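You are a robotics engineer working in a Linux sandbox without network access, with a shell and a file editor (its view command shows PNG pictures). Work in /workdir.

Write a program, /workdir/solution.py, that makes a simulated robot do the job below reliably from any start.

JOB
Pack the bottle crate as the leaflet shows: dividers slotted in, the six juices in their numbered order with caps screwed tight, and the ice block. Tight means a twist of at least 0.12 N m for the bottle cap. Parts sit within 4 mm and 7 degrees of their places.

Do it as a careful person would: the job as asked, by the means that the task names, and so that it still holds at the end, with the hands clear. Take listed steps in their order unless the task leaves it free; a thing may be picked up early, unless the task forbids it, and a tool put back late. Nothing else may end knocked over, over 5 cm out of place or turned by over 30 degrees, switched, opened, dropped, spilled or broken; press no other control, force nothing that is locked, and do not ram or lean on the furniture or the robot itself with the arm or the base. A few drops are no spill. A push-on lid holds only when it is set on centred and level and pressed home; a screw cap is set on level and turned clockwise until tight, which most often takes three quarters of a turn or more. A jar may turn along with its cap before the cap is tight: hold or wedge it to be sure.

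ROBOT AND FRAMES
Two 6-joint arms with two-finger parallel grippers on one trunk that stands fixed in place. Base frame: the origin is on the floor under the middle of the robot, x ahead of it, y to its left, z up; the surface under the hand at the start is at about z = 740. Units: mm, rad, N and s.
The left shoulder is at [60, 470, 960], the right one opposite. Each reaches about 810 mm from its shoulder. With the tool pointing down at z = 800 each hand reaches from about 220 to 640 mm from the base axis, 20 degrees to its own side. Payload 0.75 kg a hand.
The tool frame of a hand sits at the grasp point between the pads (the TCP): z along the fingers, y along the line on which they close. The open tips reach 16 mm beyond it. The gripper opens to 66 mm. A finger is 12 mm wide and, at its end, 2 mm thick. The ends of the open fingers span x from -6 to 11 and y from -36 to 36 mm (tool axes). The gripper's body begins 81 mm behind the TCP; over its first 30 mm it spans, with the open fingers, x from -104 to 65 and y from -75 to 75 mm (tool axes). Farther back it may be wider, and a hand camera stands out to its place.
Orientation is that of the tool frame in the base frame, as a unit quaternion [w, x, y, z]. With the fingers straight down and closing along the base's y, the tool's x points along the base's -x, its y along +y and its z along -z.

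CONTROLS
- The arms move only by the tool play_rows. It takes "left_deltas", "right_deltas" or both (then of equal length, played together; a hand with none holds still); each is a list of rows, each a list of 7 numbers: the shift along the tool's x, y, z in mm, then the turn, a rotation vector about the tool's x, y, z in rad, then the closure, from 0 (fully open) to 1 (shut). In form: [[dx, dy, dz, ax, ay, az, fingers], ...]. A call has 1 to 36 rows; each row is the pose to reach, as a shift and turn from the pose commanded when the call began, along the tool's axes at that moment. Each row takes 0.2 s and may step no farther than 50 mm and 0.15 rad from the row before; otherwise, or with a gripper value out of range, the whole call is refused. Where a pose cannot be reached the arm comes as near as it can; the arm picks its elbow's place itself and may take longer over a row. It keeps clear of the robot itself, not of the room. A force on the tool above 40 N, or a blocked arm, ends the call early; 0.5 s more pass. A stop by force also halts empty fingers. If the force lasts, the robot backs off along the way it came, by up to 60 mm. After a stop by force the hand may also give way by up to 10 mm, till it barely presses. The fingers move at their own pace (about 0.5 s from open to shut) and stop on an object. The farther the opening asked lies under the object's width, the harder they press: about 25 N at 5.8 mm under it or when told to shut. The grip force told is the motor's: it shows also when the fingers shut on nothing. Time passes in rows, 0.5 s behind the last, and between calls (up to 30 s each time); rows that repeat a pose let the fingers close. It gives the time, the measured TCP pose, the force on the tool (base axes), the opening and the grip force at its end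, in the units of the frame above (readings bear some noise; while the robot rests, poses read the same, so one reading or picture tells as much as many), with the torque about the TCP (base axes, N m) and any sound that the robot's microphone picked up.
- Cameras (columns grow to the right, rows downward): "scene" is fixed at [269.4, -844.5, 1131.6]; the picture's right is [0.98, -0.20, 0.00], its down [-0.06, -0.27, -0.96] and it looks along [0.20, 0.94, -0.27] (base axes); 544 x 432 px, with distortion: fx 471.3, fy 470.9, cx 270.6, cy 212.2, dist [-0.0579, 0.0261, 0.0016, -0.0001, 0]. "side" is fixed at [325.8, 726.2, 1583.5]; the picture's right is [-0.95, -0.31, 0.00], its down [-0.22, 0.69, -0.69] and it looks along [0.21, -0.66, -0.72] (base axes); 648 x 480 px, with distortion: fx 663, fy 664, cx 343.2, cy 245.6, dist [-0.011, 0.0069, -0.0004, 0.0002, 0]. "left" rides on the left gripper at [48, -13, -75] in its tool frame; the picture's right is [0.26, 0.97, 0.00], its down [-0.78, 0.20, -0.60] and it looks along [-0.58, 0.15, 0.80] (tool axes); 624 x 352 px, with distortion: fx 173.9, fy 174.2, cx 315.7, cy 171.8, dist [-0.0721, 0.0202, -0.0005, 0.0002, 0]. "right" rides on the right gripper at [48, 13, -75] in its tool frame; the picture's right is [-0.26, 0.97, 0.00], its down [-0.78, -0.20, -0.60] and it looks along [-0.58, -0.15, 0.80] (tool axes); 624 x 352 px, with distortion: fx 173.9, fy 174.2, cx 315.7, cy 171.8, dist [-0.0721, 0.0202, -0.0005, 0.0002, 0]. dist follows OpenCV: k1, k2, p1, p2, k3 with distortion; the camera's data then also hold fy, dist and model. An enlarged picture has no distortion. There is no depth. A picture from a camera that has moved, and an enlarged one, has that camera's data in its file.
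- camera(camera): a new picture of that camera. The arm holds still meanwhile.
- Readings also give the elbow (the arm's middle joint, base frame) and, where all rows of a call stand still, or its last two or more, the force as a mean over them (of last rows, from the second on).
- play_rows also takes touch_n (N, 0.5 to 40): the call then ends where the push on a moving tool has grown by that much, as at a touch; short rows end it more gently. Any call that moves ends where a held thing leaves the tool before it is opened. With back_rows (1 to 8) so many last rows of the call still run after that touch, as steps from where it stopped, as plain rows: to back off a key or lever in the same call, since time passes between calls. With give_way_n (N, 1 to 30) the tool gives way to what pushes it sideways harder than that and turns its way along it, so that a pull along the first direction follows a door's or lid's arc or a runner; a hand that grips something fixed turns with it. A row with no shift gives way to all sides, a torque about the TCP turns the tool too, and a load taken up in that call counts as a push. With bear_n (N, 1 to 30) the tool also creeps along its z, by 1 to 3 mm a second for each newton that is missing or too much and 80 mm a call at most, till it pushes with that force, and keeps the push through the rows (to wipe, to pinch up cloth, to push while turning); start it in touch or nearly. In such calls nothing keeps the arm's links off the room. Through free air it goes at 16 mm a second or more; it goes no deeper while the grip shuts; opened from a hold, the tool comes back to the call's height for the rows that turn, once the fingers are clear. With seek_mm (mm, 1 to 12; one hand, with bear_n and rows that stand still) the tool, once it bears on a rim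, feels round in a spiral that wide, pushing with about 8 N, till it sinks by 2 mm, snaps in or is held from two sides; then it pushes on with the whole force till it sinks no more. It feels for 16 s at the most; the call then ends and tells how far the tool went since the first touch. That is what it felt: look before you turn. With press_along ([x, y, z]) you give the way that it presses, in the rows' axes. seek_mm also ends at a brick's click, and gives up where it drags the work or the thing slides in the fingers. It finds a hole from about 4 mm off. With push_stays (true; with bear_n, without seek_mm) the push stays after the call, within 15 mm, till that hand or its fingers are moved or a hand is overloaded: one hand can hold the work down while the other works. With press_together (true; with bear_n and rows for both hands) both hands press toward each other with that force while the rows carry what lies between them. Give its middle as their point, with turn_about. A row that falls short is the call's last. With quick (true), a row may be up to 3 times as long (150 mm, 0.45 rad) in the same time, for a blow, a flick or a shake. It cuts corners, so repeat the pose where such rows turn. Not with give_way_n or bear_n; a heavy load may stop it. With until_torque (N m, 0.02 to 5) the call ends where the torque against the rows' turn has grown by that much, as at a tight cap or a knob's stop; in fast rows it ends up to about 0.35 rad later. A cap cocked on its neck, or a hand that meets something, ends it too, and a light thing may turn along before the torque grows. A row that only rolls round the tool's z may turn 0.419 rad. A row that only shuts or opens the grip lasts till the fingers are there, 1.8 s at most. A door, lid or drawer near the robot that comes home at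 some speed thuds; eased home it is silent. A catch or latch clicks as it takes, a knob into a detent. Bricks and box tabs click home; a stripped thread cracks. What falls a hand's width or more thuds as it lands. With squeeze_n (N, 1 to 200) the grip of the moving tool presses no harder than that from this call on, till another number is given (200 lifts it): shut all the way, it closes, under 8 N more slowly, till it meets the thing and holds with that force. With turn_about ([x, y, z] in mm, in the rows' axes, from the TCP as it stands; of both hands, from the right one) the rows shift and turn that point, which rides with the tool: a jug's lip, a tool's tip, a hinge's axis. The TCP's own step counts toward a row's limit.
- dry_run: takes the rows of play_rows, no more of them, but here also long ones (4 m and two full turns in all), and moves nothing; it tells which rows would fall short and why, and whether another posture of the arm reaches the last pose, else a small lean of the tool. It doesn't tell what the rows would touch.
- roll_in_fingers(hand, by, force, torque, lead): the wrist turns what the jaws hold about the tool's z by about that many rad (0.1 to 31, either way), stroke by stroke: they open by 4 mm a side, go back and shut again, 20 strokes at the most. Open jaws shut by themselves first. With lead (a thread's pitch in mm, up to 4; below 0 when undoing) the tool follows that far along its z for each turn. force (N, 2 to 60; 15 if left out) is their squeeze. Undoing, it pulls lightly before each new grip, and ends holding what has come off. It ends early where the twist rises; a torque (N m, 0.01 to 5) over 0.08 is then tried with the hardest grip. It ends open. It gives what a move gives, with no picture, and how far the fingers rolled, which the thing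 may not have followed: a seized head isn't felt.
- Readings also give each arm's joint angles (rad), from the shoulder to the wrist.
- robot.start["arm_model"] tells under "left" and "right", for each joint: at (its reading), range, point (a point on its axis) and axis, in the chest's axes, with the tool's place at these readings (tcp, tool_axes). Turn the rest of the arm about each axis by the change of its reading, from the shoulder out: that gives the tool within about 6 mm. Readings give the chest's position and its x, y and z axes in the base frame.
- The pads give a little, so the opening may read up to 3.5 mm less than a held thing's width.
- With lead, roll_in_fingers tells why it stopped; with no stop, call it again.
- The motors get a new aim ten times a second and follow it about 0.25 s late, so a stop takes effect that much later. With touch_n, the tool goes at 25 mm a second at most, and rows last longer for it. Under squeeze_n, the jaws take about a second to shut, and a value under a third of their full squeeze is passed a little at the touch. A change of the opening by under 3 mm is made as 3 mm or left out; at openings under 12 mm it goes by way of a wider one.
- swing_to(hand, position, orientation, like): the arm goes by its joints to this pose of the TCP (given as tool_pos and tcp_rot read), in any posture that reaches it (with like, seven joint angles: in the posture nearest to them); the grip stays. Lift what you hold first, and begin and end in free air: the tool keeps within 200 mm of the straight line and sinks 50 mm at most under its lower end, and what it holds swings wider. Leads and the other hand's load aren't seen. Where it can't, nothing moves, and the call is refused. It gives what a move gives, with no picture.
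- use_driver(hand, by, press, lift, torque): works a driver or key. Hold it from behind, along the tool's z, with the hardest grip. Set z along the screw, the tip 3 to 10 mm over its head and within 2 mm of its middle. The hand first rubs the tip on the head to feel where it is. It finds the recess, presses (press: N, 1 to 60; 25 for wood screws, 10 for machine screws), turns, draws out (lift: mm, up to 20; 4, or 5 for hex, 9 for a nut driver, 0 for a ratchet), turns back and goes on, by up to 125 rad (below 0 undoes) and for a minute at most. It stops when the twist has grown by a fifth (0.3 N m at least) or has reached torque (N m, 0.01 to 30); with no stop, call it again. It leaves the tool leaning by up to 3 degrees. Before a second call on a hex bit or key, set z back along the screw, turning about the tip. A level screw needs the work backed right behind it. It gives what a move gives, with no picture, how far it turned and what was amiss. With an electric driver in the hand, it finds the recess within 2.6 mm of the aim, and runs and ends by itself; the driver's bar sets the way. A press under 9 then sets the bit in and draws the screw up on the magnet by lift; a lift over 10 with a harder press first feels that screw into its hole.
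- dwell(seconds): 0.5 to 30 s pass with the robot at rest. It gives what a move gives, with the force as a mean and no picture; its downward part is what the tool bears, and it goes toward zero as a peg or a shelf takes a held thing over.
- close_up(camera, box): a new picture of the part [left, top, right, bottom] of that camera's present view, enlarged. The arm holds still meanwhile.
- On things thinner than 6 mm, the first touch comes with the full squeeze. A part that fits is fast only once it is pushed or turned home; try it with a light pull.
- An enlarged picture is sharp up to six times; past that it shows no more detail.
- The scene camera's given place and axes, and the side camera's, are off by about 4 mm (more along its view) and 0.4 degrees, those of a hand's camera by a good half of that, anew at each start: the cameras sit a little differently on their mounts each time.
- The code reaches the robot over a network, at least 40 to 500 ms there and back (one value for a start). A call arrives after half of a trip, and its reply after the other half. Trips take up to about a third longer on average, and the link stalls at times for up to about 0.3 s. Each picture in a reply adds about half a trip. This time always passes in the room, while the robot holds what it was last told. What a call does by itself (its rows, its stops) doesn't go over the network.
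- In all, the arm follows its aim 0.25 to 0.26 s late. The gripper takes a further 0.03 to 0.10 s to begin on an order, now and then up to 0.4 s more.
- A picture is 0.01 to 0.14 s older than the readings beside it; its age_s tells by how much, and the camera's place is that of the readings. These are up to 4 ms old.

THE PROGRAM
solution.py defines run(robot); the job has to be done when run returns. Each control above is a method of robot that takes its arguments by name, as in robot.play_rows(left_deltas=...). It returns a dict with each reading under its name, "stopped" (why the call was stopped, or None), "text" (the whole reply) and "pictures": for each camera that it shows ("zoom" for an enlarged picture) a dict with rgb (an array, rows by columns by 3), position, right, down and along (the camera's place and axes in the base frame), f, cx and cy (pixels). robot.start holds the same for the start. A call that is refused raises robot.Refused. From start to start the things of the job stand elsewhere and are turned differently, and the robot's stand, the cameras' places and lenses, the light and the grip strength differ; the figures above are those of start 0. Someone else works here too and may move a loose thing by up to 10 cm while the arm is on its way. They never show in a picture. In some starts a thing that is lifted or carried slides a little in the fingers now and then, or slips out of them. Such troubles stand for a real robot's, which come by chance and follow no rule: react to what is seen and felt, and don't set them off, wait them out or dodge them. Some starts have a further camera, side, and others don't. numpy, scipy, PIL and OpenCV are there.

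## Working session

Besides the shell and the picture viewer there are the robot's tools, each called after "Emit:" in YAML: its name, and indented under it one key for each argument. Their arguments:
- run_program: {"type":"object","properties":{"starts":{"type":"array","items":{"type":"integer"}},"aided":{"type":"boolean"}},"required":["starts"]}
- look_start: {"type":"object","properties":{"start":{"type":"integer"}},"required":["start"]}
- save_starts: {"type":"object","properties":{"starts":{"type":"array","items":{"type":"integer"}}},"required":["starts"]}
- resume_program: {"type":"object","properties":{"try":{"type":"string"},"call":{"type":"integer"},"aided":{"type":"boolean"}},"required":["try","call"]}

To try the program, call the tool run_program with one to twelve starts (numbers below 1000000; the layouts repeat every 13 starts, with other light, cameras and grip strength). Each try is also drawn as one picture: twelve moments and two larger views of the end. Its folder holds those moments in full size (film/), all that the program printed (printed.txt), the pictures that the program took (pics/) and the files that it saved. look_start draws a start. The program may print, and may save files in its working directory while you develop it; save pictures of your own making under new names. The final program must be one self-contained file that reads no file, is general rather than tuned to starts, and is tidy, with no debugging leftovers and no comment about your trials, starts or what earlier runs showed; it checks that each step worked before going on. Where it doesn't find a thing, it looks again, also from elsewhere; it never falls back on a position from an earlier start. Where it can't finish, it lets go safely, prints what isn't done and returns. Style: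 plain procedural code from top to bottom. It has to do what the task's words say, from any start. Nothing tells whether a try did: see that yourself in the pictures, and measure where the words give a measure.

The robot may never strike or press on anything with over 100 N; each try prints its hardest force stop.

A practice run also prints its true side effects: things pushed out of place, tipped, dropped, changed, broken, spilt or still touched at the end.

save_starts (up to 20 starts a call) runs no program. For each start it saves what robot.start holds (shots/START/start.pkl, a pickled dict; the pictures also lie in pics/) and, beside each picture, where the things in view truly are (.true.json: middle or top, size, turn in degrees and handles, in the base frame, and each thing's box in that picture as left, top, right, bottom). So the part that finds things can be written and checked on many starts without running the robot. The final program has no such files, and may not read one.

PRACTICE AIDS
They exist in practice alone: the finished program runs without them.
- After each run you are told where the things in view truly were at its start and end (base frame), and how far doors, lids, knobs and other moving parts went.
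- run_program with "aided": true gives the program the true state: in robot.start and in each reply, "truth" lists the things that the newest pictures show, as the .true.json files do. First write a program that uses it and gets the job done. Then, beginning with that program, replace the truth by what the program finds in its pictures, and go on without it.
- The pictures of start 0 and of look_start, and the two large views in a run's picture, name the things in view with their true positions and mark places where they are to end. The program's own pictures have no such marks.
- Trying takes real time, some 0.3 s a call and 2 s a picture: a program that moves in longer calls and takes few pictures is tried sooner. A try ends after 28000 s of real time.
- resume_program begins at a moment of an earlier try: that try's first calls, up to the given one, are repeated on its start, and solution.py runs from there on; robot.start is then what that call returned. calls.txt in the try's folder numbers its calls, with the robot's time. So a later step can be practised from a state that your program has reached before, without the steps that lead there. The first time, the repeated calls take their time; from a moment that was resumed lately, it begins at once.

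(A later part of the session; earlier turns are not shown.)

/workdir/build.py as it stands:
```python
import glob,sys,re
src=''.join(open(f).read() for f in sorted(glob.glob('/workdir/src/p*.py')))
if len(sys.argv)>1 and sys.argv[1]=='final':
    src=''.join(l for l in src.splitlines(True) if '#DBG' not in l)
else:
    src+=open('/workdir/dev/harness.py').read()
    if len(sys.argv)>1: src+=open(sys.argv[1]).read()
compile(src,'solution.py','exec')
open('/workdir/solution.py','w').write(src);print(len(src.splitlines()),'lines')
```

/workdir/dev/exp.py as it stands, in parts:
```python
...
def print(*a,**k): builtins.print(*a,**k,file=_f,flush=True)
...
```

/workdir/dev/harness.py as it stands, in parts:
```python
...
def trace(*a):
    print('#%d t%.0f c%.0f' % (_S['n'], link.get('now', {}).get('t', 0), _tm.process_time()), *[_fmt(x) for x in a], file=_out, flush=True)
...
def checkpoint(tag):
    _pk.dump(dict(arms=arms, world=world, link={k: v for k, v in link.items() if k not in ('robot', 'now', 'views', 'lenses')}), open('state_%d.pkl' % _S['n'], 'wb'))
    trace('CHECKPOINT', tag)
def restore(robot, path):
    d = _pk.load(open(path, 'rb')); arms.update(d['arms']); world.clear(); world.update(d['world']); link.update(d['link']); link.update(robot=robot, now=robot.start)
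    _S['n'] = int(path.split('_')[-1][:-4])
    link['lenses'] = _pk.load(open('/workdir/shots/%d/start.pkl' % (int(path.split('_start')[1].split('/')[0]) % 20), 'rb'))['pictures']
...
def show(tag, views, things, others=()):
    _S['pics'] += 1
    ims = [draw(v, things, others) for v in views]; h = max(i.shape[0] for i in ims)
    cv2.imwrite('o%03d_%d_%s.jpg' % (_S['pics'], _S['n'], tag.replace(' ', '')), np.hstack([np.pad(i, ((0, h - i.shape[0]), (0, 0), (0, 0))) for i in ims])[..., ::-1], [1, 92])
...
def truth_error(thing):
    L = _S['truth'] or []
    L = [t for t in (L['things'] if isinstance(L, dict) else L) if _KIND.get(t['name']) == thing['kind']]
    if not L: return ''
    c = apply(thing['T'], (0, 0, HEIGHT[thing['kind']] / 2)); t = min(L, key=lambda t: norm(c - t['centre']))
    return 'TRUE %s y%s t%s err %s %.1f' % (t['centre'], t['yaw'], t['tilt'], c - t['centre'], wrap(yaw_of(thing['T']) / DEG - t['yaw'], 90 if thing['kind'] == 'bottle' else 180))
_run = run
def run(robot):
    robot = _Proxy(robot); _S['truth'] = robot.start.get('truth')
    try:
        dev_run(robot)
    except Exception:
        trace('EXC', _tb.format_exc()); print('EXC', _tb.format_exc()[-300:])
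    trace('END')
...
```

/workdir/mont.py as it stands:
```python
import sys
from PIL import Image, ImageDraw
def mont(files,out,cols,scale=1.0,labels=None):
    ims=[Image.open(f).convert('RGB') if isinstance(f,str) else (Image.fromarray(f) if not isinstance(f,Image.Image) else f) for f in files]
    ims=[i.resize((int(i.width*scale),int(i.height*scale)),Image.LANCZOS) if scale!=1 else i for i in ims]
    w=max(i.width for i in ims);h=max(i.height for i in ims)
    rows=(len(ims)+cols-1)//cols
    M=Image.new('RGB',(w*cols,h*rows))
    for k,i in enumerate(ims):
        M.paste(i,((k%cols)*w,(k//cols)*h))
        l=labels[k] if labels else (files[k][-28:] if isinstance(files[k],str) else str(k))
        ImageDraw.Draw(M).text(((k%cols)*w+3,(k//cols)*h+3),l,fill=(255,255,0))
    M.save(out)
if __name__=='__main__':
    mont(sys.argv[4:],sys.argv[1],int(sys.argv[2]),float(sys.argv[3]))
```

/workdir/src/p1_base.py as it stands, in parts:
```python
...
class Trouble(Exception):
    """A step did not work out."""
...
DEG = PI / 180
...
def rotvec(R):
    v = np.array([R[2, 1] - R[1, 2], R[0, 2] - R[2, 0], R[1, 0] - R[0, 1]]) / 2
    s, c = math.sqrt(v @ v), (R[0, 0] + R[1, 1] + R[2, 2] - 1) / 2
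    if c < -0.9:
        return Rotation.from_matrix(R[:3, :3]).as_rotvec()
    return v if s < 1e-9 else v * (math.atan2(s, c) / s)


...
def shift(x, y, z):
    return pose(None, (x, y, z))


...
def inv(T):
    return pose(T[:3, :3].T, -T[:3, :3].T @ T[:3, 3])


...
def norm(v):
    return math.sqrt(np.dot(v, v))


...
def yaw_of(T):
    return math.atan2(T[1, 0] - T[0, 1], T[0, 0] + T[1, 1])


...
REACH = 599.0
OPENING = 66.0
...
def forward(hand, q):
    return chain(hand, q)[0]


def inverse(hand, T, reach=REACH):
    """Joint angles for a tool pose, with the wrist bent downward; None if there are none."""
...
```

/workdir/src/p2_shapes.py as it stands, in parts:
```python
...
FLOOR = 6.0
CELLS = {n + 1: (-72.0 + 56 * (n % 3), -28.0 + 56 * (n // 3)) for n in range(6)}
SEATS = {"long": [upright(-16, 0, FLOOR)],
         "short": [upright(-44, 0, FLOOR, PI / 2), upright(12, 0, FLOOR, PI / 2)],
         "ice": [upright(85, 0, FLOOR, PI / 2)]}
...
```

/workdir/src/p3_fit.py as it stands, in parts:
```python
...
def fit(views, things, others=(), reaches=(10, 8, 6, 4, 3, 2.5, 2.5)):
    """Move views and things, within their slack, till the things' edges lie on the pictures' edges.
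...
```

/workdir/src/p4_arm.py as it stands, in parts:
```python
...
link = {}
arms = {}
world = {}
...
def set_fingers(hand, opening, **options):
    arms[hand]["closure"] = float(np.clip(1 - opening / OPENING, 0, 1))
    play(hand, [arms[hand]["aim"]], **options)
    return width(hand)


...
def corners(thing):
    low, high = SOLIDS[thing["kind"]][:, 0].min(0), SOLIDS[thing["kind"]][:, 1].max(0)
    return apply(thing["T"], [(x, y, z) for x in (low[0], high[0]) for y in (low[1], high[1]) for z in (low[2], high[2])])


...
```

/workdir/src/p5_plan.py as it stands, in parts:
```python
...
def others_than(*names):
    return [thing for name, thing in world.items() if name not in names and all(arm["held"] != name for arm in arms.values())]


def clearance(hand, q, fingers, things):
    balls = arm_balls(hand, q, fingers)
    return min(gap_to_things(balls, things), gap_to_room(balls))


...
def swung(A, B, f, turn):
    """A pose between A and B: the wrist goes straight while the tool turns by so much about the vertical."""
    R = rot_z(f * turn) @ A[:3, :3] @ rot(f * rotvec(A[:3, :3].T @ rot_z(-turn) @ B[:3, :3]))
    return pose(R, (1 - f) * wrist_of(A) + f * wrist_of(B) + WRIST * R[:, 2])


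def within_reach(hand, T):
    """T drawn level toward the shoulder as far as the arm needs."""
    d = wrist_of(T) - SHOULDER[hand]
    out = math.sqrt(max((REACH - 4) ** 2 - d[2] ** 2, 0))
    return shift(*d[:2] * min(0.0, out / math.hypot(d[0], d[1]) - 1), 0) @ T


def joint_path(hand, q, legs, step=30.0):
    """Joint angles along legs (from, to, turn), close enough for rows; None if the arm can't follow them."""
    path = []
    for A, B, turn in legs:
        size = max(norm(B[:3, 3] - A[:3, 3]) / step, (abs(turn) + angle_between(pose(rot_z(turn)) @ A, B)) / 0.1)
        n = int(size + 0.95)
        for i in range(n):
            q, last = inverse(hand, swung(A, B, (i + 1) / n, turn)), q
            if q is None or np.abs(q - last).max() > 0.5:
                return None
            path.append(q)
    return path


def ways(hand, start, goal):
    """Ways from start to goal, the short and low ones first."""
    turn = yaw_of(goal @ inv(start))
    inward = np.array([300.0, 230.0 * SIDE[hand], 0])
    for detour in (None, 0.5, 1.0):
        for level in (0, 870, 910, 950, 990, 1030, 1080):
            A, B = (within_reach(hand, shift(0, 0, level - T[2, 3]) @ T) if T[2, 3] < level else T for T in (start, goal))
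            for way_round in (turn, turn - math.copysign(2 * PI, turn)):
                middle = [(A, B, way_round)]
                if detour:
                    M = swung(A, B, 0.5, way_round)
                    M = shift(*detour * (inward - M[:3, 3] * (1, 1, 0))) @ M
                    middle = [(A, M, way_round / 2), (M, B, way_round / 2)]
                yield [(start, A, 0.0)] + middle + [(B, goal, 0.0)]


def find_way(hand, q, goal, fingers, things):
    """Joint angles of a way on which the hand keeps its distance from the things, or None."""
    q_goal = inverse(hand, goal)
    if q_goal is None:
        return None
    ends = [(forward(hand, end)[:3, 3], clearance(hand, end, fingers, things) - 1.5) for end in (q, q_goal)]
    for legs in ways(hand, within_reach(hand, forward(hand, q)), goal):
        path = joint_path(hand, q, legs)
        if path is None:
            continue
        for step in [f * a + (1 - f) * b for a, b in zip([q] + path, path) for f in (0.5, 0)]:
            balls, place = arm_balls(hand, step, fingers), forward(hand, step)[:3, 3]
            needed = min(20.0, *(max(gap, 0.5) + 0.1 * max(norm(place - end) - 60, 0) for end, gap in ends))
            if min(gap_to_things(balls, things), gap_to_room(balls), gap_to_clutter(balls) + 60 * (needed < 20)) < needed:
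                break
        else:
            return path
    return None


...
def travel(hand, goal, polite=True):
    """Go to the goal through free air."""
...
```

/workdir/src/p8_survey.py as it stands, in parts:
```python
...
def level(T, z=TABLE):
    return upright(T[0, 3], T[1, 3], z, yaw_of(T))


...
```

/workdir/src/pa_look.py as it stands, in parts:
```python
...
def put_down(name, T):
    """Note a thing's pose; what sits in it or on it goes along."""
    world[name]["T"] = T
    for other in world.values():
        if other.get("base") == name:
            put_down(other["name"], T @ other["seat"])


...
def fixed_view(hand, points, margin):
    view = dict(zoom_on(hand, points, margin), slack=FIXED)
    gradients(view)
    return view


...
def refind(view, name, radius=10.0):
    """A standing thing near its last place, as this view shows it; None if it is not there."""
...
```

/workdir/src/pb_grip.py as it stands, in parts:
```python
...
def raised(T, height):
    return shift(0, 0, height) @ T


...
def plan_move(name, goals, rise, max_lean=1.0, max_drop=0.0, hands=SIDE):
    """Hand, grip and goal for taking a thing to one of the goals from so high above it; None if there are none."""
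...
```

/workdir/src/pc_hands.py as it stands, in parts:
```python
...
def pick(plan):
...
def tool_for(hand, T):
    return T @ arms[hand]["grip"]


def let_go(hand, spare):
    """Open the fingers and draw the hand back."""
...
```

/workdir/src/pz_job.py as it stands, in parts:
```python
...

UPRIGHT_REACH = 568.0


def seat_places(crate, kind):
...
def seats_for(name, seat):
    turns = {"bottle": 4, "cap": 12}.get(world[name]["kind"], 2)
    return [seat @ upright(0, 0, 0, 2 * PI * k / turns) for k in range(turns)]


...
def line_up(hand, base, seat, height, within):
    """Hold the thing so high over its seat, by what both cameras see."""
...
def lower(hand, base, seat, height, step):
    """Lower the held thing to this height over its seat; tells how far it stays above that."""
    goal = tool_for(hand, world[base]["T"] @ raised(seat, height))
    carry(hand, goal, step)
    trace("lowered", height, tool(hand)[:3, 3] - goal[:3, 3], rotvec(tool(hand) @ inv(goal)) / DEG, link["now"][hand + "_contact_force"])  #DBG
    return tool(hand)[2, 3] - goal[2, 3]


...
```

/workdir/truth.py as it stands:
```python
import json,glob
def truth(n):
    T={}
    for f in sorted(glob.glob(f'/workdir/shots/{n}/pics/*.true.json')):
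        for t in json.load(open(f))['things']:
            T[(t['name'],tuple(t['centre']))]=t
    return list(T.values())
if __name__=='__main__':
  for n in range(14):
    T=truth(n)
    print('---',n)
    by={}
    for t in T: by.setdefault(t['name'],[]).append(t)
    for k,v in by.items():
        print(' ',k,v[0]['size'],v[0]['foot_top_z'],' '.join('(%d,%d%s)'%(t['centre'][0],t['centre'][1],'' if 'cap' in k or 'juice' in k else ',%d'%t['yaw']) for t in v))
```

View /workdir/runs/011_start0/film.png

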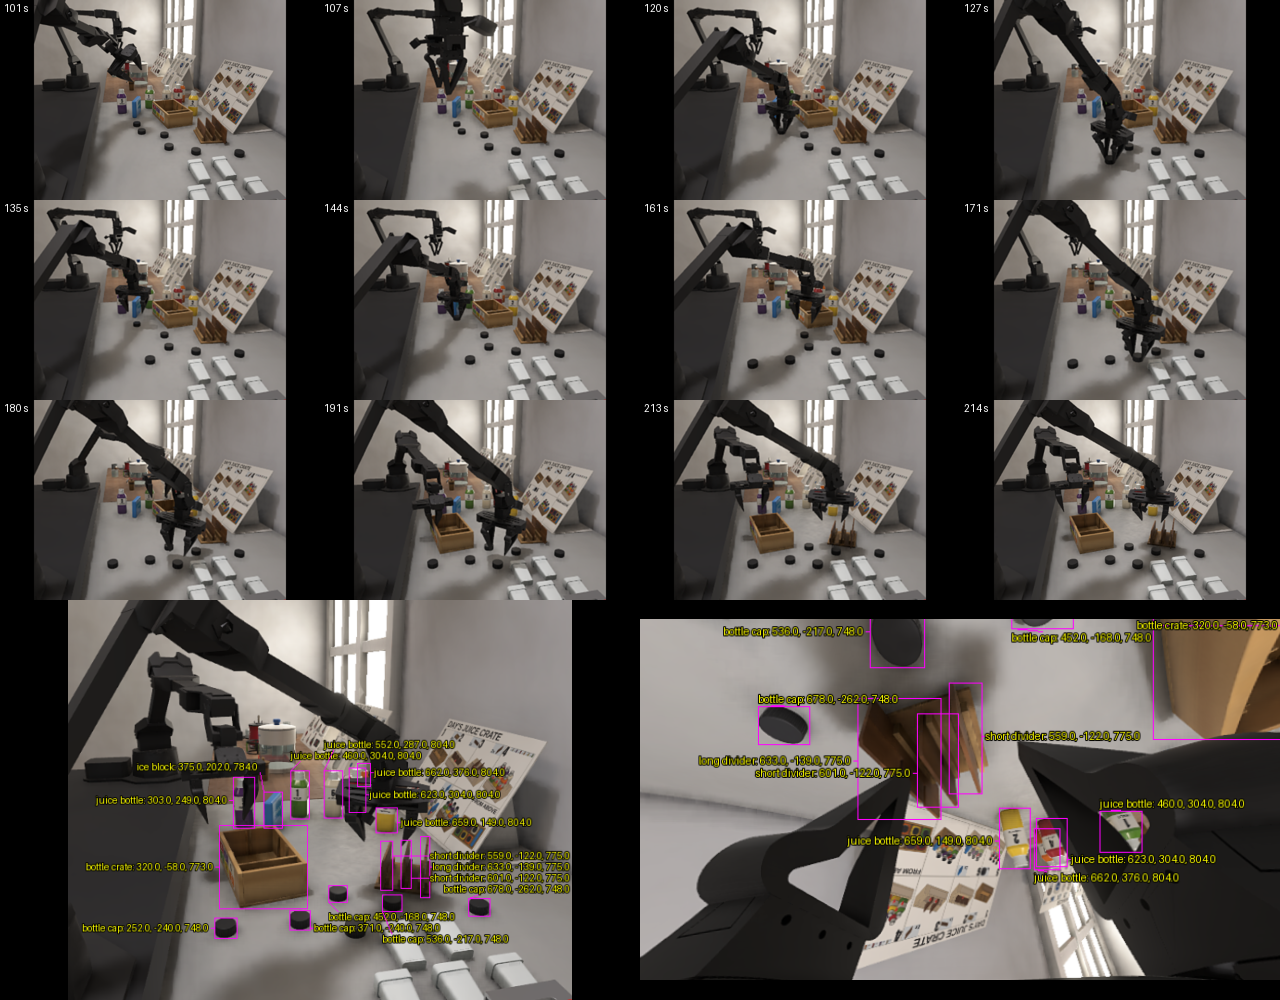

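```bash
cd /workdir && python3 - <<'E'
p='src/pz_job.py';s=open(p).read()
i=s.index('def run(robot):')
s=s[:i]+'''def enter(hand, base, seat, hover, depth):
    """Line the held thing up over its seat and ease it in by so much; tells the seat."""
    for attempt in range(4):
        seat = line_up(hand, base, seat, hover, 0.7)
        if lower(hand, base, seat, hover - depth, 5) < 3:
            return seat
        lower(hand, base, seat, hover, 8)
    raise Trouble(f"the {arms[hand]['held']} does not go in")


def put_in_crate(name, seat):
    kind = world[name]["kind"]
    rise = 68 if kind in ("long", "short") else 138
    plan = plan_move(name, seats_for(name, world["crate"]["T"] @ seat), rise, max_drop=24 if kind == "ice" else 0)
    if plan is None:
        raise Trouble(f"no way to put the {name} in")
    hand, seat = plan["hand"], inv(world["crate"]["T"]) @ plan["goal"]
    pick(plan)
    travel(hand, tool_for(hand, raised(plan["goal"], rise)))
    if rise > 68:
        line_up(hand, "crate", seat, rise, 3.0)
        lower(hand, "crate", seat, 68, 15)
    enter(hand, "crate", seat, 68, 22)
    lower(hand, "crate", seat, 15, 8)
    lower(hand, "crate", seat, plan["drop"] - 1.5, 5)
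    let_go(hand, 10)
    world[name].update(base="crate", seat=seat)
    put_down(name, world["crate"]["T"] @ seat)
    set_fingers(hand, OPENING)
    view = fixed_view(hand, corners(world["crate"]), 10)
    crate = refind(view, "crate")
    found = dict(world[name], T=crate["T"] @ seat, slack=(1, 1, 8, 0.05, 0.05, 0.1))
    fit([view], [found], others_than(name), (6, 4, 3, 2.5))
    D = inv(crate["T"] @ seat) @ found["T"]
    trace("seated", name, D[:3, 3], rotvec(D) / DEG, found["score"], found["count"], found["spread"][:3], truth_error(found))  #DBG
    show("seated", [view], [crate, found], others_than(name))  #DBG


'''+s[i:]
open(p,'w').write(s)
E
cat >> dev/harness.py <<'E'
START=int(_os.getcwd().split('_start')[1])
def resume(robot, run, call): restore(robot, '/workdir/runs/%s_start%d/state_%d.pkl' % (run, START, call))
E
cat > dev/t3.py <<'E'
def dev_run(robot):
    resume(robot,'011',113)
    world["short a"]["seat"]=shift(19,-36,6); put_down("rack",level(world["rack"]["T"]))
    put_in_crate("long",SEATS["long"][0]); checkpoint('long')
    put_in_crate("short b",SEATS["short"][0]); checkpoint('short')
    put_in_crate("short a",SEATS["short"][1]); checkpoint('short')
E
python3 build.py dev/t3.py
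```

```text
1859 lines
```

Emit:
resume_program:
  try: "011_start0"
  call: 113
  aided: true

```text
start 0: the program ran to its end; ended at 309 s after 73 calls; force stops 0; side effects: none; picture: runs/012_start0/film.png
truly, at the start (base frame, mm): bottle crate middle [534.0, 115.0, 773.0], turned -81.0 degrees; long divider middle [673.0, -109.0, 775.0], turned -97.0 degrees; short divider middle [601.0, -100.0, 775.0], turned -97.0 degrees; short divider middle [637.0, -104.0, 775.0], turned -97.0 degrees; ice block middle [375.0, 202.0, 784.0], turned 69.0 degrees; juice bottle middle [460.0, 304.0, 804.0], turned -113.0 degrees; juice bottle middle [659.0, 149.0, 804.0], turned -120.0 degrees; juice bottle middle [662.0, 376.0, 804.0], turned 92.0 degrees; juice bottle middle [623.0, 304.0, 804.0], turned -6.0 degrees; juice bottle middle [303.0, 249.0, 804.0], turned -87.0 degrees; juice bottle middle [552.0, 287.0, 804.0], turned -13.0 degrees; bottle cap middle [452.0, -168.0, 748.0], turned -1.0 degrees; bottle cap middle [372.0, -19.0, 748.0], turned 37.0 degrees; bottle cap middle [361.0, 62.0, 748.0], turned 12.0 degrees; bottle cap middle [678.0, -262.0, 748.0], turned -79.0 degrees; bottle cap middle [536.0, -217.0, 748.0], turned 158.0 degrees
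truly, at the end (base frame, mm): bottle crate middle [320.0, -59.0, 773.0], turned -80.0 degrees; long divider middle [317.0, -43.0, 775.0], turned -80.0 degrees; short divider middle [322.0, -70.0, 775.0], turned -170.0 degrees; short divider middle [312.0, -16.0, 775.0], turned -171.0 degrees; ice block middle [375.0, 202.0, 784.0], turned 69.0 degrees; juice bottle middle [460.0, 304.0, 804.0], turned -113.0 degrees; juice bottle middle [659.0, 149.0, 804.0], turned -120.0 degrees; juice bottle middle [662.0, 376.0, 804.0], turned 92.0 degrees; juice bottle middle [623.0, 304.0, 804.0], turned -6.0 degrees; juice bottle middle [303.0, 249.0, 804.0], turned -87.0 degrees; juice bottle middle [552.0, 287.0, 804.0], turned -13.0 degrees; bottle cap middle [452.0, -168.0, 748.0], turned -1.0 degrees; bottle cap middle [371.0, -240.0, 748.0], turned 31.0 degrees; bottle cap middle [252.0, -240.0, 748.0], turned 103.0 degrees; bottle cap middle [678.0, -262.0, 748.0], turned -79.0 degrees; bottle cap middle [536.0, -217.0, 748.0], turned 158.0 degrees
```

```bash
cd /workdir && cut -c1-230 runs/012_start0/out.txt; ls runs/012_start0/*.jpg | tr '\n' ' '
```

```text
#113 t213 c1 plan long right lean 12.00 cost 0.85 drop 0.00 <318.7 -41.3 746.1 y-80.3 t0.2>
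#115 t215 c1 refind long <633.1 -136.6 745.5 y-118.0 t0.1> 0.88 174 moved [ 3.8  8.6 -0.5] TRUE [633.0, -139.0, 775.0] y-118.0 t0 err [ 0.1  2.5 -0.5] 0.0
#119 t220 c1 at grip long [1.9 0.6 3.4] [-0.1  0.1  0.2]
#120 t221 c1 shut long 2.80 25.00
#125 t235 c1 refind crate <319.7 -58.4 740.7 y-80.4 t0.1> 1.00 179 moved [-1.7 -1.3  0.7] TRUE [320.0, -58.0, 773.0] y-80.0 t0 err [-0.3 -0.3  0.7] -0.4
#126 t235 c2 held long 0.84 245 [0.3 0.3 0.4] [0.3 0.3 0.3] [0.9802125096321106] 2 in hand [-0.8  0.2 -3.3] [ 0.2 -0.5 -0.1] TRUE [319.0, -43.0, 845.0] y-81.0 t0 err [-1.   0.8  1.5] 0.6
#126 t235 c2 line up long [-0.7  1.4  3.1] [ 0.5  0.6 -0. ]
#130 t238 c2 refind crate <319.8 -58.5 740.8 y-80.3 t0.1> 1.00 182 moved [ 0.  -0.1  0.1] TRUE [320.0, -58.0, 773.0] y-80.0 t0 err [-0.3 -0.4  0.8] -0.3
#131 t238 c2 held long 0.81 245 [0.3 0.3 0.4] [0.3 0.3 0.3] [0.9839593172073364] 2 in hand [-0.1 -0.2  0.1] [-0.1  0.   0. ] TRUE [318.0, -45.0, 842.0] y-81.0 t1 err [-0.5  0.9  1.8] 0.7
#131 t238 c2 line up long [0.9 0.  0.1] [ 0.1 -0.1  0.1]
#134 t241 c2 refind crate <319.6 -58.7 740.9 y-80.3 t0.1> 1.00 179 moved [-0.2 -0.2  0.1] TRUE [320.0, -58.0, 773.0] y-80.0 t0 err [-0.4 -0.6  0.9] -0.3
#135 t241 c3 held long 0.83 245 [0.4 0.3 0.4] [0.3 0.3 0.3] [0.9815645217895508] 2 in hand [0.  0.  0.1] [-0.  -0.1 -0.1] TRUE [318.0, -44.0, 842.0] y-81.0 t1 err [-1.2  0.6  1.8] 0.8
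#135 t241 c3 line up long [-0.1 -0.1  0.3] [ 0.  -0.   0.2]
#136 t244 c3 lowered 46 [0.2 0.7 1.6] [ 0.4 -0.4  0.2] [0.5, 1.1, 2.0]
#137 t246 c3 lowered 15 [0.1 0.9 1.9] [ 0.1 -0.1  0.1] [0.7, 0.9, 2.1]
#138 t247 c3 lowered -1.50 [0.6 0.9 2.3] [ 0.1 -0.3  0.1] [0.7, -0.3, 2.9]
#142 t251 c3 refind crate <319.7 -58.7 740.9 y-80.4 t0.1> 1.00 393 moved [ 0.1 -0.1  0. ] TRUE [320.0, -59.0, 773.0] y-80.0 t0 err [-0.3  0.3  0.9] -0.4
#142 t251 c3 seated long [0.3 0.8 0.7] [ 0.  -0.5 -0.3] 0.95 113 [0.4 1.  3.3] TRUE [318.0, -43.0, 775.0] y-80.0 t0 err [-0.2  0.2  1.5] -0.7
#142 t251 c3 CHECKPOINT long
#142 t251 c3 plan short b right lean 12.00 cost 0.70 drop 0.00 <312.2 -15.3 746.8 y-170.3 t0.1>
#144 t255 c3 refind short b <602.2 -118.2 744.2 y-118.0 t0.1> 0.90 136 moved [ 4.8 10.1 -1.8] TRUE [601.0, -122.0, 775.0] y-118.0 t0 err [ 1.2  3.8 -1.8] 0.0
#148 t260 c3 at grip short b [-0.8 -0.8 -1.1] [ 0.2 -0.3 -0.1]
#149 t261 c3 shut short b 2.80 24.80
#152 t266 c4 refind crate <320.1 -58.3 741.1 y-80.4 t0.3> 0.96 330 moved [0.5 0.4 0.3] TRUE [320.0, -59.0, 773.0] y-80.0 t0 err [0.1 0.9 1.1] -0.4
#152 t266 c4 held short b 0.92 61 [1.2 1.4 4.4] [0.5 2.1 1.5] [0.9636363387107849] 1 in hand [ 0.7 -0.4 -3.5] [-0.1  0.4  0.3] TRUE [308.0, -15.0, 848.0] y-170.0 t0 err [0.8 0.5 0.2] -0.2
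#152 t266 c4 line up short b [ 4.2 -0.9  5. ] [-0.7 -0.3  0.3]
#156 t270 c5 refind crate <319.9 -58.1 741.0 y-80.4 t0.2> 0.94 334 moved [-0.2  0.2 -0.1] TRUE [320.0, -59.0, 773.0] y-80.0 t0 err [-0.1  1.   1. ] -0.4
#156 t270 c5 held short b 0.92 61 [1.3 1.5 4.5] [0.5 2.1 1.6] [0.9341317415237427] 1 in hand [ 0.3  0.3 -0.2] [ 0.2 -0.6 -0.4] TRUE [312.0, -15.0, 843.0] y-170.0 t0 err [-0.1  1.2  0.7] -0.1
#156 t270 c5 line up short b [ 0.2 -0.3 -0.3] [0.3 0.5 0.3]
#157 t272 c5 lowered 46 [0.1 0.  1.5] [ 0.2  0.1 -0.1] [0.0, 1.2, 1.9]
#158 t274 c5 lowered 15 [ 0.3 -0.4  0.5] [ 0.2 -0.1 -0. ] [-0.3, -1.0, 0.8]
#159 t276 c5 lowered -1.50 [-0.1 -0.6  1.7] [ 0.1  0.2 -0.1] [-0.4, -1.5, 2.9]
#163 t280 c5 refind crate <319.9 -58.0 740.9 y-80.4 t0.3> 0.98 376 moved [-0.   0.2 -0.1] TRUE [320.0, -59.0, 773.0] y-80.0 t0 err [-0.1  1.2  0.9] -0.4
#163 t280 c5 seated short b [0.1 0.2 1. ] [-0.2 -0.1 -0.1] 0.97 99 [1.  0.3 2.8] TRUE [312.0, -16.0, 775.0] y-171.0 t0 err [0.5 1.2 1.7] 0.5
#163 t280 c5 CHECKPOINT short
#163 t280 c5 plan short a right lean 0.00 cost 0.48 drop 0.00 <321.9 -69.9 747.0 y-170.4 t0.3>
#165 t283 c5 refind short a <559.7 -120.1 744.8 y-118.8 t0.1> 0.88 141 moved [ 3.   8.3 -1.2] TRUE [560.0, -122.0, 775.0] y-119.0 t0 err [-0.2  1.9 -1.2] 0.2
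#169 t288 c5 at grip short a [ 0.5 -1.4 -1.2] [ 0.1 -0.1 -0.1]
#170 t290 c5 shut short a 3.00 24.70
#173 t295 c5 refind crate <319.5 -57.9 741.1 y-80.3 t0.1> 0.98 333 moved [-0.4  0.2  0.2] TRUE [320.0, -59.0, 773.0] y-80.0 t0 err [-0.5  1.   1.1] -0.3
#174 t295 c6 held short a 0.81 197 [0.4 0.3 0.4] [0.4 0.4 0.3] [0.9641434550285339] 2 in hand [ 0.3 -0.2 -4.1] [0.1 0.5 1. ] TRUE [321.0, -71.0, 847.0] y-171.0 t0 err [-0.2  0.5  2. ] -0.4
#174 t295 c6 line up short a [1.2 0.7 5.2] [ 0.4 -0.4 -1.1]
#178 t299 c6 refind crate <319.4 -57.9 741.0 y-80.3 t0.2> 0.99 334 moved [-0.1  0.  -0.1] TRUE [320.0, -59.0, 773.0] y-80.0 t0 err [-0.6  1.   1. ] -0.3
#179 t299 c6 held short a 0.80 197 [0.4 0.3 0.4] [0.4 0.4 0.3] [0.9632258415222168] 2 in hand [-0. -0. -0.] [ 0.1 -0.1 -0.1] TRUE [322.0, -70.0, 842.0] y-170.0 t0 err [-0.1 -0.3  1.5] -0.3
#179 t299 c6 line up short a [-0.5  0.6 -0.4] [0.  0.1 0. ]
#180 t302 c6 lowered 46 [ 0.2 -0.1  1.5] [ 0.2 -0.1 -0.2] [0.3, 0.3, 1.9]
#181 t303 c6 lowered 15 [ 0.2 -0.2  1.7] [ 0.1 -0.  -0.1] [0.4, 0.2, 1.0]
#182 t305 c6 lowered -1.50 [ 0.3 -0.4  2.8] [ 0.3 -0.3 -0.1] [0.3, -0.1, 5.7]
#186 t308 c7 refind crate <319.6 -58.1 740.9 y-80.2 t0.2> 0.91 403 moved [ 0.2 -0.2 -0.1] TRUE [320.0, -59.0, 773.0] y-80.0 t0 err [-0.3  0.9  0.9] -0.2
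#186 t308 c7 seated short a [ 0.1 -0.2  0.4] [ 0.1 -0.1  0.4] 0.94 106 [1.  0.3 3.4] TRUE [322.0, -70.0, 775.0] y-170.0 t0 err [-0.4  0.3  1.3] 0.2
#186 t308 c7 CHECKPOINT short
#186 t308 c7 END
runs/012_start0/o001_115_refindlong.jpg runs/012_start0/o002_125_refindcrate.jpg runs/012_start0/o003_126_heldlong.jpg runs/012_start0/o004_130_refindcrate.jpg runs/012_start0/o005_131_heldlong.jpg runs/012_start0/o006_134_refindcrate.jpg runs/012_start0/o007_135_heldlong.jpg runs/012_start0/o008_142_refindcrate.jpg runs/012_start0/o009_142_seated.jpg runs/012_start0/o010_144_refindshortb.jpg runs/012_start0/o011_152_refindcrate.jpg runs/012_start0/o012_152_heldshortb.jpg runs/012_start0/o013_156_refindcrate.jpg runs/012_start0/o014_156_heldshortb.jpg runs/012_start0/o015_163_refindcrate.jpg runs/012_start0/o016_163_seated.jpg runs/012_start0/o017_165_refindshorta.jpg runs/012_start0/o018_173_refindcrate.jpg runs/012_start0/o019_174_heldshorta.jpg runs/012_start0/o020_178_refindcrate.jpg runs/012_start0/o021_179_heldshorta.jpg runs/012_start0/o022_186_refindcrate.jpg runs/012_start0/o023_186_seated.jpg 
```

```bash
cd /workdir && cat > dev/t3.py <<'E'
def dev_run(robot):
    resume(robot,'012',186)
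    for n,(x,y) in CELLS.items():
        put_in_crate(f"bottle {n}",shift(x,y,FLOOR)); checkpoint('bottle')
E
python3 build.py dev/t3.py
```

```text
1857 lines
```

Emit:
resume_program:
  try: "012_start0"
  call: 186
  aided: true

```text
start 0: the program ran to its end; ended at 443 s after 106 calls; force stops 0; side effects: none; picture: runs/013_start0/film.png
truly, at the start (base frame, mm): bottle crate middle [534.0, 115.0, 773.0], turned -81.0 degrees; long divider middle [673.0, -109.0, 775.0], turned -97.0 degrees; short divider middle [601.0, -100.0, 775.0], turned -97.0 degrees; short divider middle [637.0, -104.0, 775.0], turned -97.0 degrees; ice block middle [375.0, 202.0, 784.0], turned 69.0 degrees; juice bottle middle [460.0, 304.0, 804.0], turned -113.0 degrees; juice bottle middle [659.0, 149.0, 804.0], turned -120.0 degrees; juice bottle middle [662.0, 376.0, 804.0], turned 92.0 degrees; juice bottle middle [623.0, 304.0, 804.0], turned -6.0 degrees; juice bottle middle [303.0, 249.0, 804.0], turned -87.0 degrees; juice bottle middle [552.0, 287.0, 804.0], turned -13.0 degrees; bottle cap middle [452.0, -168.0, 748.0], turned -1.0 degrees; bottle cap middle [372.0, -19.0, 748.0], turned 37.0 degrees; bottle cap middle [361.0, 62.0, 748.0], turned 12.0 degrees; bottle cap middle [678.0, -262.0, 748.0], turned -79.0 degrees; bottle cap middle [536.0, -217.0, 748.0], turned 158.0 degrees
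truly, at the end (base frame, mm): bottle crate middle [320.0, -59.0, 773.0], turned -80.0 degrees; long divider middle [317.0, -43.0, 775.0], turned -80.0 degrees; short divider middle [322.0, -70.0, 775.0], turned -170.0 degrees; short divider middle [312.0, -15.0, 775.0], turned -171.0 degrees; ice block middle [375.0, 202.0, 784.0], turned 69.0 degrees; juice bottle middle [280.0, 7.0, 810.0], turned -171.0 degrees; juice bottle middle [290.0, -48.0, 810.0], turned -170.0 degrees; juice bottle middle [299.0, -103.0, 810.0], turned 10.0 degrees; juice bottle middle [623.0, 304.0, 804.0], turned -6.0 degrees; juice bottle middle [303.0, 249.0, 804.0], turned -87.0 degrees; juice bottle middle [552.0, 287.0, 804.0], turned -13.0 degrees; bottle cap middle [452.0, -168.0, 748.0], turned -1.0 degrees; bottle cap middle [371.0, -240.0, 748.0], turned 31.0 degrees; bottle cap middle [252.0, -240.0, 748.0], turned 103.0 degrees; bottle cap middle [678.0, -262.0, 748.0], turned -79.0 degrees; bottle cap middle [536.0, -217.0, 748.0], turned 158.0 degrees
EXC ion.py", line 1857, in dev_run
    put_in_crate(f"bottle {n}",shift(x,y,FLOOR)); checkpoint('bottle')
    ~~~~~~~~~~~~^^^^^^^^^^^^^^^^^^^^^^^^^^^^^^^^
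  File "solution.py", line 1759, in put_in_crate
    raise Trouble(f"no way to put the {name} in")
<run_path>.Trouble: no way to put the bottle 4 in
```

```bash
cd /workdir && grep -v "refind crate" runs/013_start0/out.txt | cut -c1-200 | head -70
```

```text
#186 t309 c1 plan bottle 1 left lean 0.00 cost 0.08 drop 0.00 <279.6 8.3 747.2 y9.7 t0.2>
#188 t312 c1 refind bottle 1 <460.6 303.8 740.9 y68.1 t0.8> 0.71 237 moved [ 0.8 -1.7  0.9] TRUE [460.0, 304.0, 804.0] y-113.0 t0 err [-0.1  0.3  0.9] 1.1
#192 t318 c1 at grip bottle 1 [ 0.1  0.3 -1.3] [-0.  -0.2  0.1]
#193 t319 c1 shut bottle 1 26.40 25.10
#199 t331 c2 held bottle 1 0.71 378 [0.1 0.1 0.2] [0.1 0.1 0.6] [0.9585342407226562] 2 in hand [ 0.4  0.1 -0.9] [ 0.2 -0.4 -1.5] TRUE [279.0, 8.0, 949.0] y-171.0 t1 err [ 0.4 -0.1  0.3] 2.0
#199 t331 c2 line up bottle 1 [-2.3 -1.2  2.3] [-0.4  0.2  1.1]
#200 t334 c2 lowered 68 [-0.4 -0.4  1.3] [ 0.1  0.1 -0.4] [0.0, -0.7, 0.0]
#202 t334 c3 held bottle 1 0.73 407 [0.1 0.1 0.2] [0.1 0.1 0.5] [0.9648101329803467] 2 in hand [-0.2 -0.   0.1] [0.2 0.4 1.2] TRUE [281.0, 9.0, 877.0] y-173.0 t1 err [0.6 0.4 0.8] 1.5
#202 t334 c3 line up bottle 1 [-0.6  0.7  0.4] [ 0.4  0.5 -1.6]
#207 t338 c3 held bottle 1 0.68 377 [0.1 0.1 0.2] [0.1 0.1 0.5] [0.9724409580230713] 2 in hand [-0.2 -0.  -0.1] [0.  0.2 0.3] TRUE [280.0, 9.0, 876.0] y-171.0 t1 err [0.5 0.6 1. ] 0.6
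#207 t338 c3 line up bottle 1 [ 0.1  1.1 -0.9] [ 0.4  0.1 -0.2]
#212 t342 c4 held bottle 1 0.68 376 [0.1 0.1 0.3] [0.1 0.1 0.5] [0.967160701751709] 2 in hand [-0.8  0.  -0.8] [-0.1  0.6  0. ] TRUE [280.0, 8.0, 876.0] y-171.0 t1 err [1.3 0.4 1.8] 0.6
#212 t342 c4 line up bottle 1 [ 0.2 -0.4 -0.1] [ 0.3 -0.3 -0.2]
#213 t345 c4 lowered 46 [-0.7  0.2  0.4] [-0.   0.2  0. ] [0.8, -1.2, 0.7]
#214 t347 c4 lowered 15 [0.6 0.5 1.1] [-0.  -0.2 -0.1] [0.7, -0.2, 0.0]
#215 t348 c4 lowered -1.50 [-0.3 -1.5  3. ] [-0.4  0.2 -0.1] [1.2, -2.7, 8.9]
#219 t353 c4 seated bottle 1 [-0.3 -2.1  4.7] [-1.3 -0.3  0.2] 0.77 220 [0.1 0.1 0.5] TRUE [280.0, 7.0, 810.0] y-171.0 t0 err [0.6 1.3 4.5] 1.1
#219 t353 c4 CHECKPOINT bottle
#219 t353 c5 plan bottle 2 left lean 35.00 cost 1.35 drop 0.00 <291.0 -46.0 745.7 y9.8 t0.3>
#221 t358 c5 refind bottle 2 <659.6 149.4 742.3 y59.8 t0.2> 0.72 239 moved [-2.2 -1.5  2.3] TRUE [659.0, 149.0, 804.0] y-120.0 t0 err [0.9 0.4 2.3] -0.2
#223 t361 c5 at grip bottle 2 [-0.3 -0.1 -0.9] [0.1 0.2 0.2]
#224 t362 c5 shut bottle 2 26.40 24.70
#228 t368 c6 held bottle 2 0.66 397 [0.1 0.2 0.2] [0.2 0.2 0.6] [0.968471348285675] 2 in hand [ 1.9 -1.2 -0.9] [-0.5 -1.3  0.9] TRUE [288.0, -45.0, 946.0] y-171.0 t1 err [0.1 1.2 0.9] 0.2
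#228 t368 c6 line up bottle 2 [-1.2  1.7  0.7] [-0.8 -1.2 -0.6]
#229 t371 c6 lowered 68 [-0.4  0.9 -0.2] [ 0.2  0.  -0.3] [-0.5, -1.0, 0.5]
#231 t371 c6 held bottle 2 0.72 395 [0.1 0.2 0.2] [0.2 0.2 0.6] [0.9666960835456848] 2 in hand [-0.8  0.7  0.1] [ 0.2  0.9 -0.8] TRUE [290.0, -46.0, 875.0] y-170.0 t1 err [0.6 1.  1.4] 0.0
#231 t371 c7 line up bottle 2 [-0.4  2.5 -0.6] [0.9 0.6 0.2]
#236 t375 c7 held bottle 2 0.75 397 [0.1 0.2 0.2] [0.2 0.2 0.6] [0.9659973978996277] 2 in hand [ 0.2  0.  -0.6] [ 0.5 -0.2  0.6] TRUE [291.0, -47.0, 875.0] y-171.0 t1 err [0.1 1.8 1. ] -0.2
#236 t375 c7 line up bottle 2 [ 0.5  0.5 -1.7] [ 0.   0.  -1.1]
#241 t380 c8 held bottle 2 0.73 396 [0.1 0.2 0.2] [0.2 0.2 0.6] [0.9559664130210876] 2 in hand [ 0.3 -0.2 -0.5] [ 0.1 -0.3  0.3] TRUE [291.0, -46.0, 875.0] y-170.0 t1 err [-0.3  1.2  1.3] -0.5
#241 t380 c8 line up bottle 2 [ 0.7  1.7 -1. ] [ 0.4 -0.1  0.1]
#246 t384 c9 held bottle 2 0.74 396 [0.1 0.2 0.2] [0.2 0.2 0.6] [0.9620791077613831] 2 in hand [-0.3  0.1  0.5] [-0.   0.3 -0.1] TRUE [290.0, -47.0, 876.0] y-170.0 t1 err [0.1 1.2 1.8] -0.6
#246 t384 c9 line up bottle 2 [-0.4  0.1  0. ] [-0.1  0.1 -0.4]
#247 t387 c9 lowered 46 [1.3 1.1 0.7] [ 0.1 -0.1 -0.1] [0.3, -0.1, -0.3]
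#248 t388 c9 lowered 15 [-0.1  1.7 -0.3] [0.1 0.1 0.1] [1.1, -0.4, -0.1]
#249 t390 c9 lowered -1.50 [ 0.7 -0.2  3.7] [-0.4 -0.2  0.1] [-0.8, 2.0, 3.8]
#253 t395 c9 seated bottle 2 [ 1.3 -2.4  1.9] [-2.8 -0.4  2.4] 0.67 144 [0.3 0.7 0.5] TRUE [290.0, -48.0, 810.0] y-170.0 t0 err [1.1 2.6 1.4] 2.3
#253 t395 c9 CHECKPOINT bottle
#253 t395 c9 plan bottle 3 left lean 24.00 cost 0.87 drop 0.00 <299.5 -101.0 745.5 y-80.3 t0.1>
#255 t401 c9 refind bottle 3 <661.7 376.7 742.2 y3.3 t0.3> 0.72 246 moved [-2.1 -2.5  2.3] TRUE [662.0, 376.0, 804.0] y92.0 t0 err [-0.   0.7  2.2] 1.3
#257 t404 c10 at grip bottle 3 [-0.  -0.3 -0.9] [0.1 0.1 0.3]
#258 t405 c10 shut bottle 3 26.40 24.90
#262 t413 c10 held bottle 3 0.71 416 [0.1 0.2 0.3] [0.2 0.2 0.7] [0.9507455229759216] 2 in hand [0.  0.5 1.4] [1.9 0.8 4.4] TRUE [298.0, -100.0, 951.0] y8.0 t0 err [ 0.4 -0.  -0.1] -3.2
#262 t413 c10 line up bottle 3 [-2.8 -2.1  6.6] [ 0.2  0.4 -5.1]
#267 t417 c11 held bottle 3 0.67 409 [0.1 0.2 0.3] [0.2 0.1 0.6] [0.9552772641181946] 2 in hand [ 1.3 -0.6 -2.6] [-1.3 -1.2 -2.1] TRUE [301.0, -101.0, 944.0] y12.0 t0 err [-0.1  0.9  1. ] -0.0
#267 t417 c11 line up bottle 3 [-0.5  1.9 -1.8] [ 0.4 -0.4  2.3]
#268 t420 c11 lowered 68 [-1.3 -0.1  0.4] [-0. -0.  0.] [0.0, -2.0, 0.6]
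#270 t420 c12 held bottle 3 0.75 415 [0.1 0.2 0.3] [0.1 0.1 0.6] [0.9525502324104309] 2 in hand [-0.3  0.2 -0.3] [0.2 0.3 0.1] TRUE [298.0, -102.0, 875.0] y10.0 t0 err [0.4 1.2 1.7] -0.5
#270 t420 c12 line up bottle 3 [-0.3 -1.6 -0.4] [-0.1  0.2 -0.3]
#275 t424 c13 held bottle 3 0.74 416 [0.1 0.2 0.3] [0.2 0.2 0.6] [0.9544498920440674] 2 in hand [ 0.   0.1 -0.2] [0.2 0.1 0.2] TRUE [299.0, -102.0, 876.0] y10.0 t0 err [0.3 1.1 2. ] -0.7
#275 t424 c13 line up bottle 3 [-0.5 -1.6 -0.1] [-0.4  0.3 -0.5]
#280 t428 c13 held bottle 3 0.75 415 [0.1 0.2 0.3] [0.2 0.1 0.6] [0.9533427357673645] 2 in hand [-0.  -0.1  0. ] [-0. -0. -0.] TRUE [300.0, -101.0, 873.0] y10.0 t0 err [0.3 1.2 2.2] -0.3
#280 t428 c13 line up bottle 3 [-1.2  0.9 -2.9] [-0.1  0.2 -0.3]
#285 t432 c14 held bottle 3 0.75 415 [0.1 0.2 0.3] [0.1 0.1 0.6] [0.9534212946891785] 2 in hand [ 0.  -0.  -0.2] [-0.  -0.2  0.1] TRUE [299.0, -102.0, 875.0] y10.0 t0 err [0.8 1.8 2.6] -0.3
#285 t432 c14 line up bottle 3 [-0.5  0.  -1. ] [ 0.2  0.1 -0.2]
#286 t435 c14 lowered 46 [-0.3  0.2 -0.1] [-0.  -0.2 -0.1] [0.4, -0.6, -0.2]
#287 t436 c14 lowered 15 [-0.3  0.4 -0.2] [ 0.1 -0.1 -0.2] [0.3, -2.3, -0.3]
#288 t438 c14 lowered -1.50 [-0.2 -0.4  3.7] [-0.2 -0.1 -0.2] [0.2, -0.5, 3.9]
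#292 t443 c14 seated bottle 3 [2.9 0.2 2.3] [-0.1 -2.6  1. ] 0.71 167 [0.2 0.5 0.5] TRUE [299.0, -103.0, 810.0] y10.0 t0 err [0.9 2.1 2.2] 0.9
#292 t443 c14 CHECKPOINT bottle
#292 t443 c17 EXC Traceback (most recent call last):
  File "solution.py", line 1847, in run
    dev_run(robot)
    ~~~~~~~^^^^^^^
  File "solution.py", line 1857, in dev_run
    put_in_crate(f"bottle {n}",shift(x,y,FLOOR)); checkpoint('bottle')
    ~~~~~~~~~~~~^^^^^^^^^^^^^^^^^^^^^^^^^^^^^^^^
  File "solution.py", line 1759, in put_in_crate
    raise Trouble(f"no way to put the {name} in")
<run_path>.Trouble: no way to put the bottle 4 in
```

```bash
cd /workdir && cat >> dev/lib.py <<'E'

def load_state(path):
    d=pickle.load(open('/workdir/runs/'+path,'rb')); arms.update(d['arms']); world.clear(); world.update(d['world']); link.update(d['link'])
def trace(*a): print(*[('<%.0f %.0f %.0f y%.0f>'%(*x[:3,3],yaw_of(x)/DEG) if isinstance(x,np.ndarray) and x.shape==(4,4) else '%.2f'%x if isinstance(x,float) else x) for x in a])
E
cat > dev/p1.py <<'E'
exec(open('/workdir/dev/lib.py').read())
load_state('013_start0/state_292.pkl')
fw=find_way
def find_way(hand,q,goal,fingers,things):
    r=fw(hand,q,goal,fingers,things); T=forward(hand,q)
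    print(hand,T[:3,3],T[:3,2],q,inverse(hand,goal),r is not None)
    n=0
    for legs in ways(hand,T,goal):
        p=joint_path(hand,q,legs)
        if p is not None: print('   ',legs[0][1][:3,3],[int(clearance(hand,s,fingers,things)) for s in p]); n+=1
        if n>5: break
    raise SystemExit
    return r
name='bottle 4'
plan_move(name, seats_for(name, world["crate"]["T"] @ shift(*CELLS[4],6)), 138)
E
python3 dev/p1.py
```

```text
left [625.21 305.75 896.15] [ 0.21 -0.02 -0.98] [ 0.3   0.77  0.95 -0.04  1.22  0.19] [ 0.99  0.48  1.06  0.08  1.41 -0.41] False
    [625.21 305.75 896.15] [3, 0, 0, 10, 33, 40, 40, 40, 40, 40, 40, 40, 40, 40, 20]
    [625.21 305.75 896.15] [3, 0, 0, 10, 33, 40, 40, 40, 40, 40, 40, 40, 40, 40, 20]
    [625.21 305.75 910.  ] [18, 3, 0, 0, 17, 40, 40, 40, 40, 40, 40, 40, 40, 40, 20]
    [625.21 305.75 950.  ] [18, 18, 3, 0, 0, 18, 40, 40, 40, 40, 40, 40, 40, 40, 40, 20]
    [625.21 305.75 990.  ] [18, 18, 19, 31, 13, 1, 5, 27, 40, 40, 40, 40, 40, 40, 40, 40, 40, 20]
    [ 610.59  310.2  1030.  ] [15, 12, 17, 22, 40, 35, 35, 35, 40, 40, 40, 40, 40, 40, 40, 40, 40, 40, 34, 20]
```

```bash
cd /workdir && python3 - <<'E'
p='src/p5_plan.py';s=open(p).read()
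s=s.replace('''    out = math.sqrt(max((REACH - 4) ** 2 - d[2] ** 2, 0))''','''    out = math.sqrt(max((REACH - 3) ** 2 - d[2] ** 2, 0))''')
s=s.replace('''            q, last = inverse(hand, swung(A, B, (i + 1) / n, turn)), q''','''            q, last = inverse(hand, within_reach(hand, swung(A, B, (i + 1) / n, turn))), q''')
s=s.replace('''            A, B = (within_reach(hand, shift(0, 0, level - T[2, 3]) @ T) if T[2, 3] < level else T for T in (start, goal))
''','''            A, B = (shift(0, 0, max(level - T[2, 3], 0)) @ T for T in (start, goal))
''')
s=s.replace('''    ends = [(forward(hand, end)[:3, 3], clearance(hand, end, fingers, things) - 1.5) for end in (q, q_goal)]
    for legs in ways(hand, within_reach(hand, forward(hand, q)), goal):
''','''    ends = [(forward(hand, end)[:3, 3], min(0.6 * clearance(hand, end, fingers, things), 12.0)) for end in (q, q_goal)]
    for legs in ways(hand, forward(hand, q), goal):
''')
s=s.replace('''            needed = min(20.0, *(max(gap, 0.5) + 0.1 * max(norm(place - end) - 60, 0) for end, gap in ends))''','''            needed = min(20.0, *(gap + 0.1 * max(norm(place - end) - 80, 0) for end, gap in ends))''')
open(p,'w').write(s)
p='src/pz_job.py';s=open(p).read()
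s=s.replace('''line_up(hand, base, seat, hover, 0.7)''','''line_up(hand, base, seat, hover, AIM[world[arms[hand]["held"]]["kind"]])''')
s=s.replace('''UPRIGHT_REACH = 568.0
''','''UPRIGHT_REACH = 568.0
AIM = {"long": 0.9, "short": 0.9, "bottle": 1.3, "ice": 1.3, "cap": 0.8}
''')
s=s.replace("line_up(hand, \"crate\", seat, rise, 3.0)","line_up(hand, \"crate\", seat, rise, 8.0)")
open(p,'w').write(s)
E
cat > dev/p1.py <<'E'
exec(open('/workdir/dev/lib.py').read())
load_state('013_start0/state_292.pkl')
for n in (4,5,6):
    name='bottle %d'%n; t=time.time()
    plan_move(name, seats_for(name, world["crate"]["T"] @ shift(*CELLS[n],6)), 138); print(time.time()-t)
E
python3 dev/p1.py
cat > dev/t3.py <<'E'
def dev_run(robot):
    resume(robot,'013',292)
    for n in (4,5,6):
        put_in_crate(f"bottle {n}",shift(*CELLS[n],FLOOR)); checkpoint('bottle')
E
python3 build.py dev/t3.py
```

```text
plan bottle 4 left lean 12.00 cost 0.44 drop 0.00 <336 19 746 y10>
0.19298839569091797
plan bottle 5 left lean 12.00 cost 0.60 drop 0.00 <345 -36 746 y10>
0.1309502124786377
plan bottle 6 left lean 35.00 cost 1.40 drop 0.00 <355 -91 746 y100>
0.10216665267944336
1858 lines
```

Emit:
resume_program:
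  try: "013_start0"
  call: 292
  aided: true

```text
start 0: the program ran to its end; ended at 575 s after 100 calls; force stops 0; side effects: none; picture: runs/014_start0/film.png
truly, at the start (base frame, mm): bottle crate middle [534.0, 115.0, 773.0], turned -81.0 degrees; long divider middle [673.0, -109.0, 775.0], turned -97.0 degrees; short divider middle [601.0, -100.0, 775.0], turned -97.0 degrees; short divider middle [637.0, -104.0, 775.0], turned -97.0 degrees; ice block middle [375.0, 202.0, 784.0], turned 69.0 degrees; juice bottle middle [460.0, 304.0, 804.0], turned -113.0 degrees; juice bottle middle [659.0, 149.0, 804.0], turned -120.0 degrees; juice bottle middle [662.0, 376.0, 804.0], turned 92.0 degrees; juice bottle middle [623.0, 304.0, 804.0], turned -6.0 degrees; juice bottle middle [303.0, 249.0, 804.0], turned -87.0 degrees; juice bottle middle [552.0, 287.0, 804.0], turned -13.0 degrees; bottle cap middle [452.0, -168.0, 748.0], turned -1.0 degrees; bottle cap middle [372.0, -19.0, 748.0], turned 37.0 degrees; bottle cap middle [361.0, 62.0, 748.0], turned 12.0 degrees; bottle cap middle [678.0, -262.0, 748.0], turned -79.0 degrees; bottle cap middle [536.0, -217.0, 748.0], turned 158.0 degrees
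truly, at the end (base frame, mm): bottle crate middle [320.0, -59.0, 773.0], turned -80.0 degrees; long divider middle [317.0, -43.0, 775.0], turned -80.0 degrees; short divider middle [322.0, -70.0, 775.0], turned -170.0 degrees; short divider middle [312.0, -15.0, 775.0], turned -171.0 degrees; ice block middle [375.0, 202.0, 784.0], turned 69.0 degrees; juice bottle middle [280.0, 7.0, 810.0], turned -171.0 degrees; juice bottle middle [290.0, -48.0, 810.0], turned -170.0 degrees; juice bottle middle [300.0, -103.0, 810.0], turned 10.0 degrees; juice bottle middle [336.0, 16.0, 810.0], turned -81.0 degrees; juice bottle middle [344.0, -38.0, 810.0], turned -77.0 degrees; juice bottle middle [355.0, -93.0, 810.0], turned 11.0 degrees; bottle cap middle [452.0, -168.0, 748.0], turned -1.0 degrees; bottle cap middle [371.0, -240.0, 748.0], turned 31.0 degrees; bottle cap middle [252.0, -240.0, 748.0], turned 103.0 degrees; bottle cap middle [678.0, -262.0, 748.0], turned -79.0 degrees; bottle cap middle [536.0, -217.0, 748.0], turned 158.0 degrees
```

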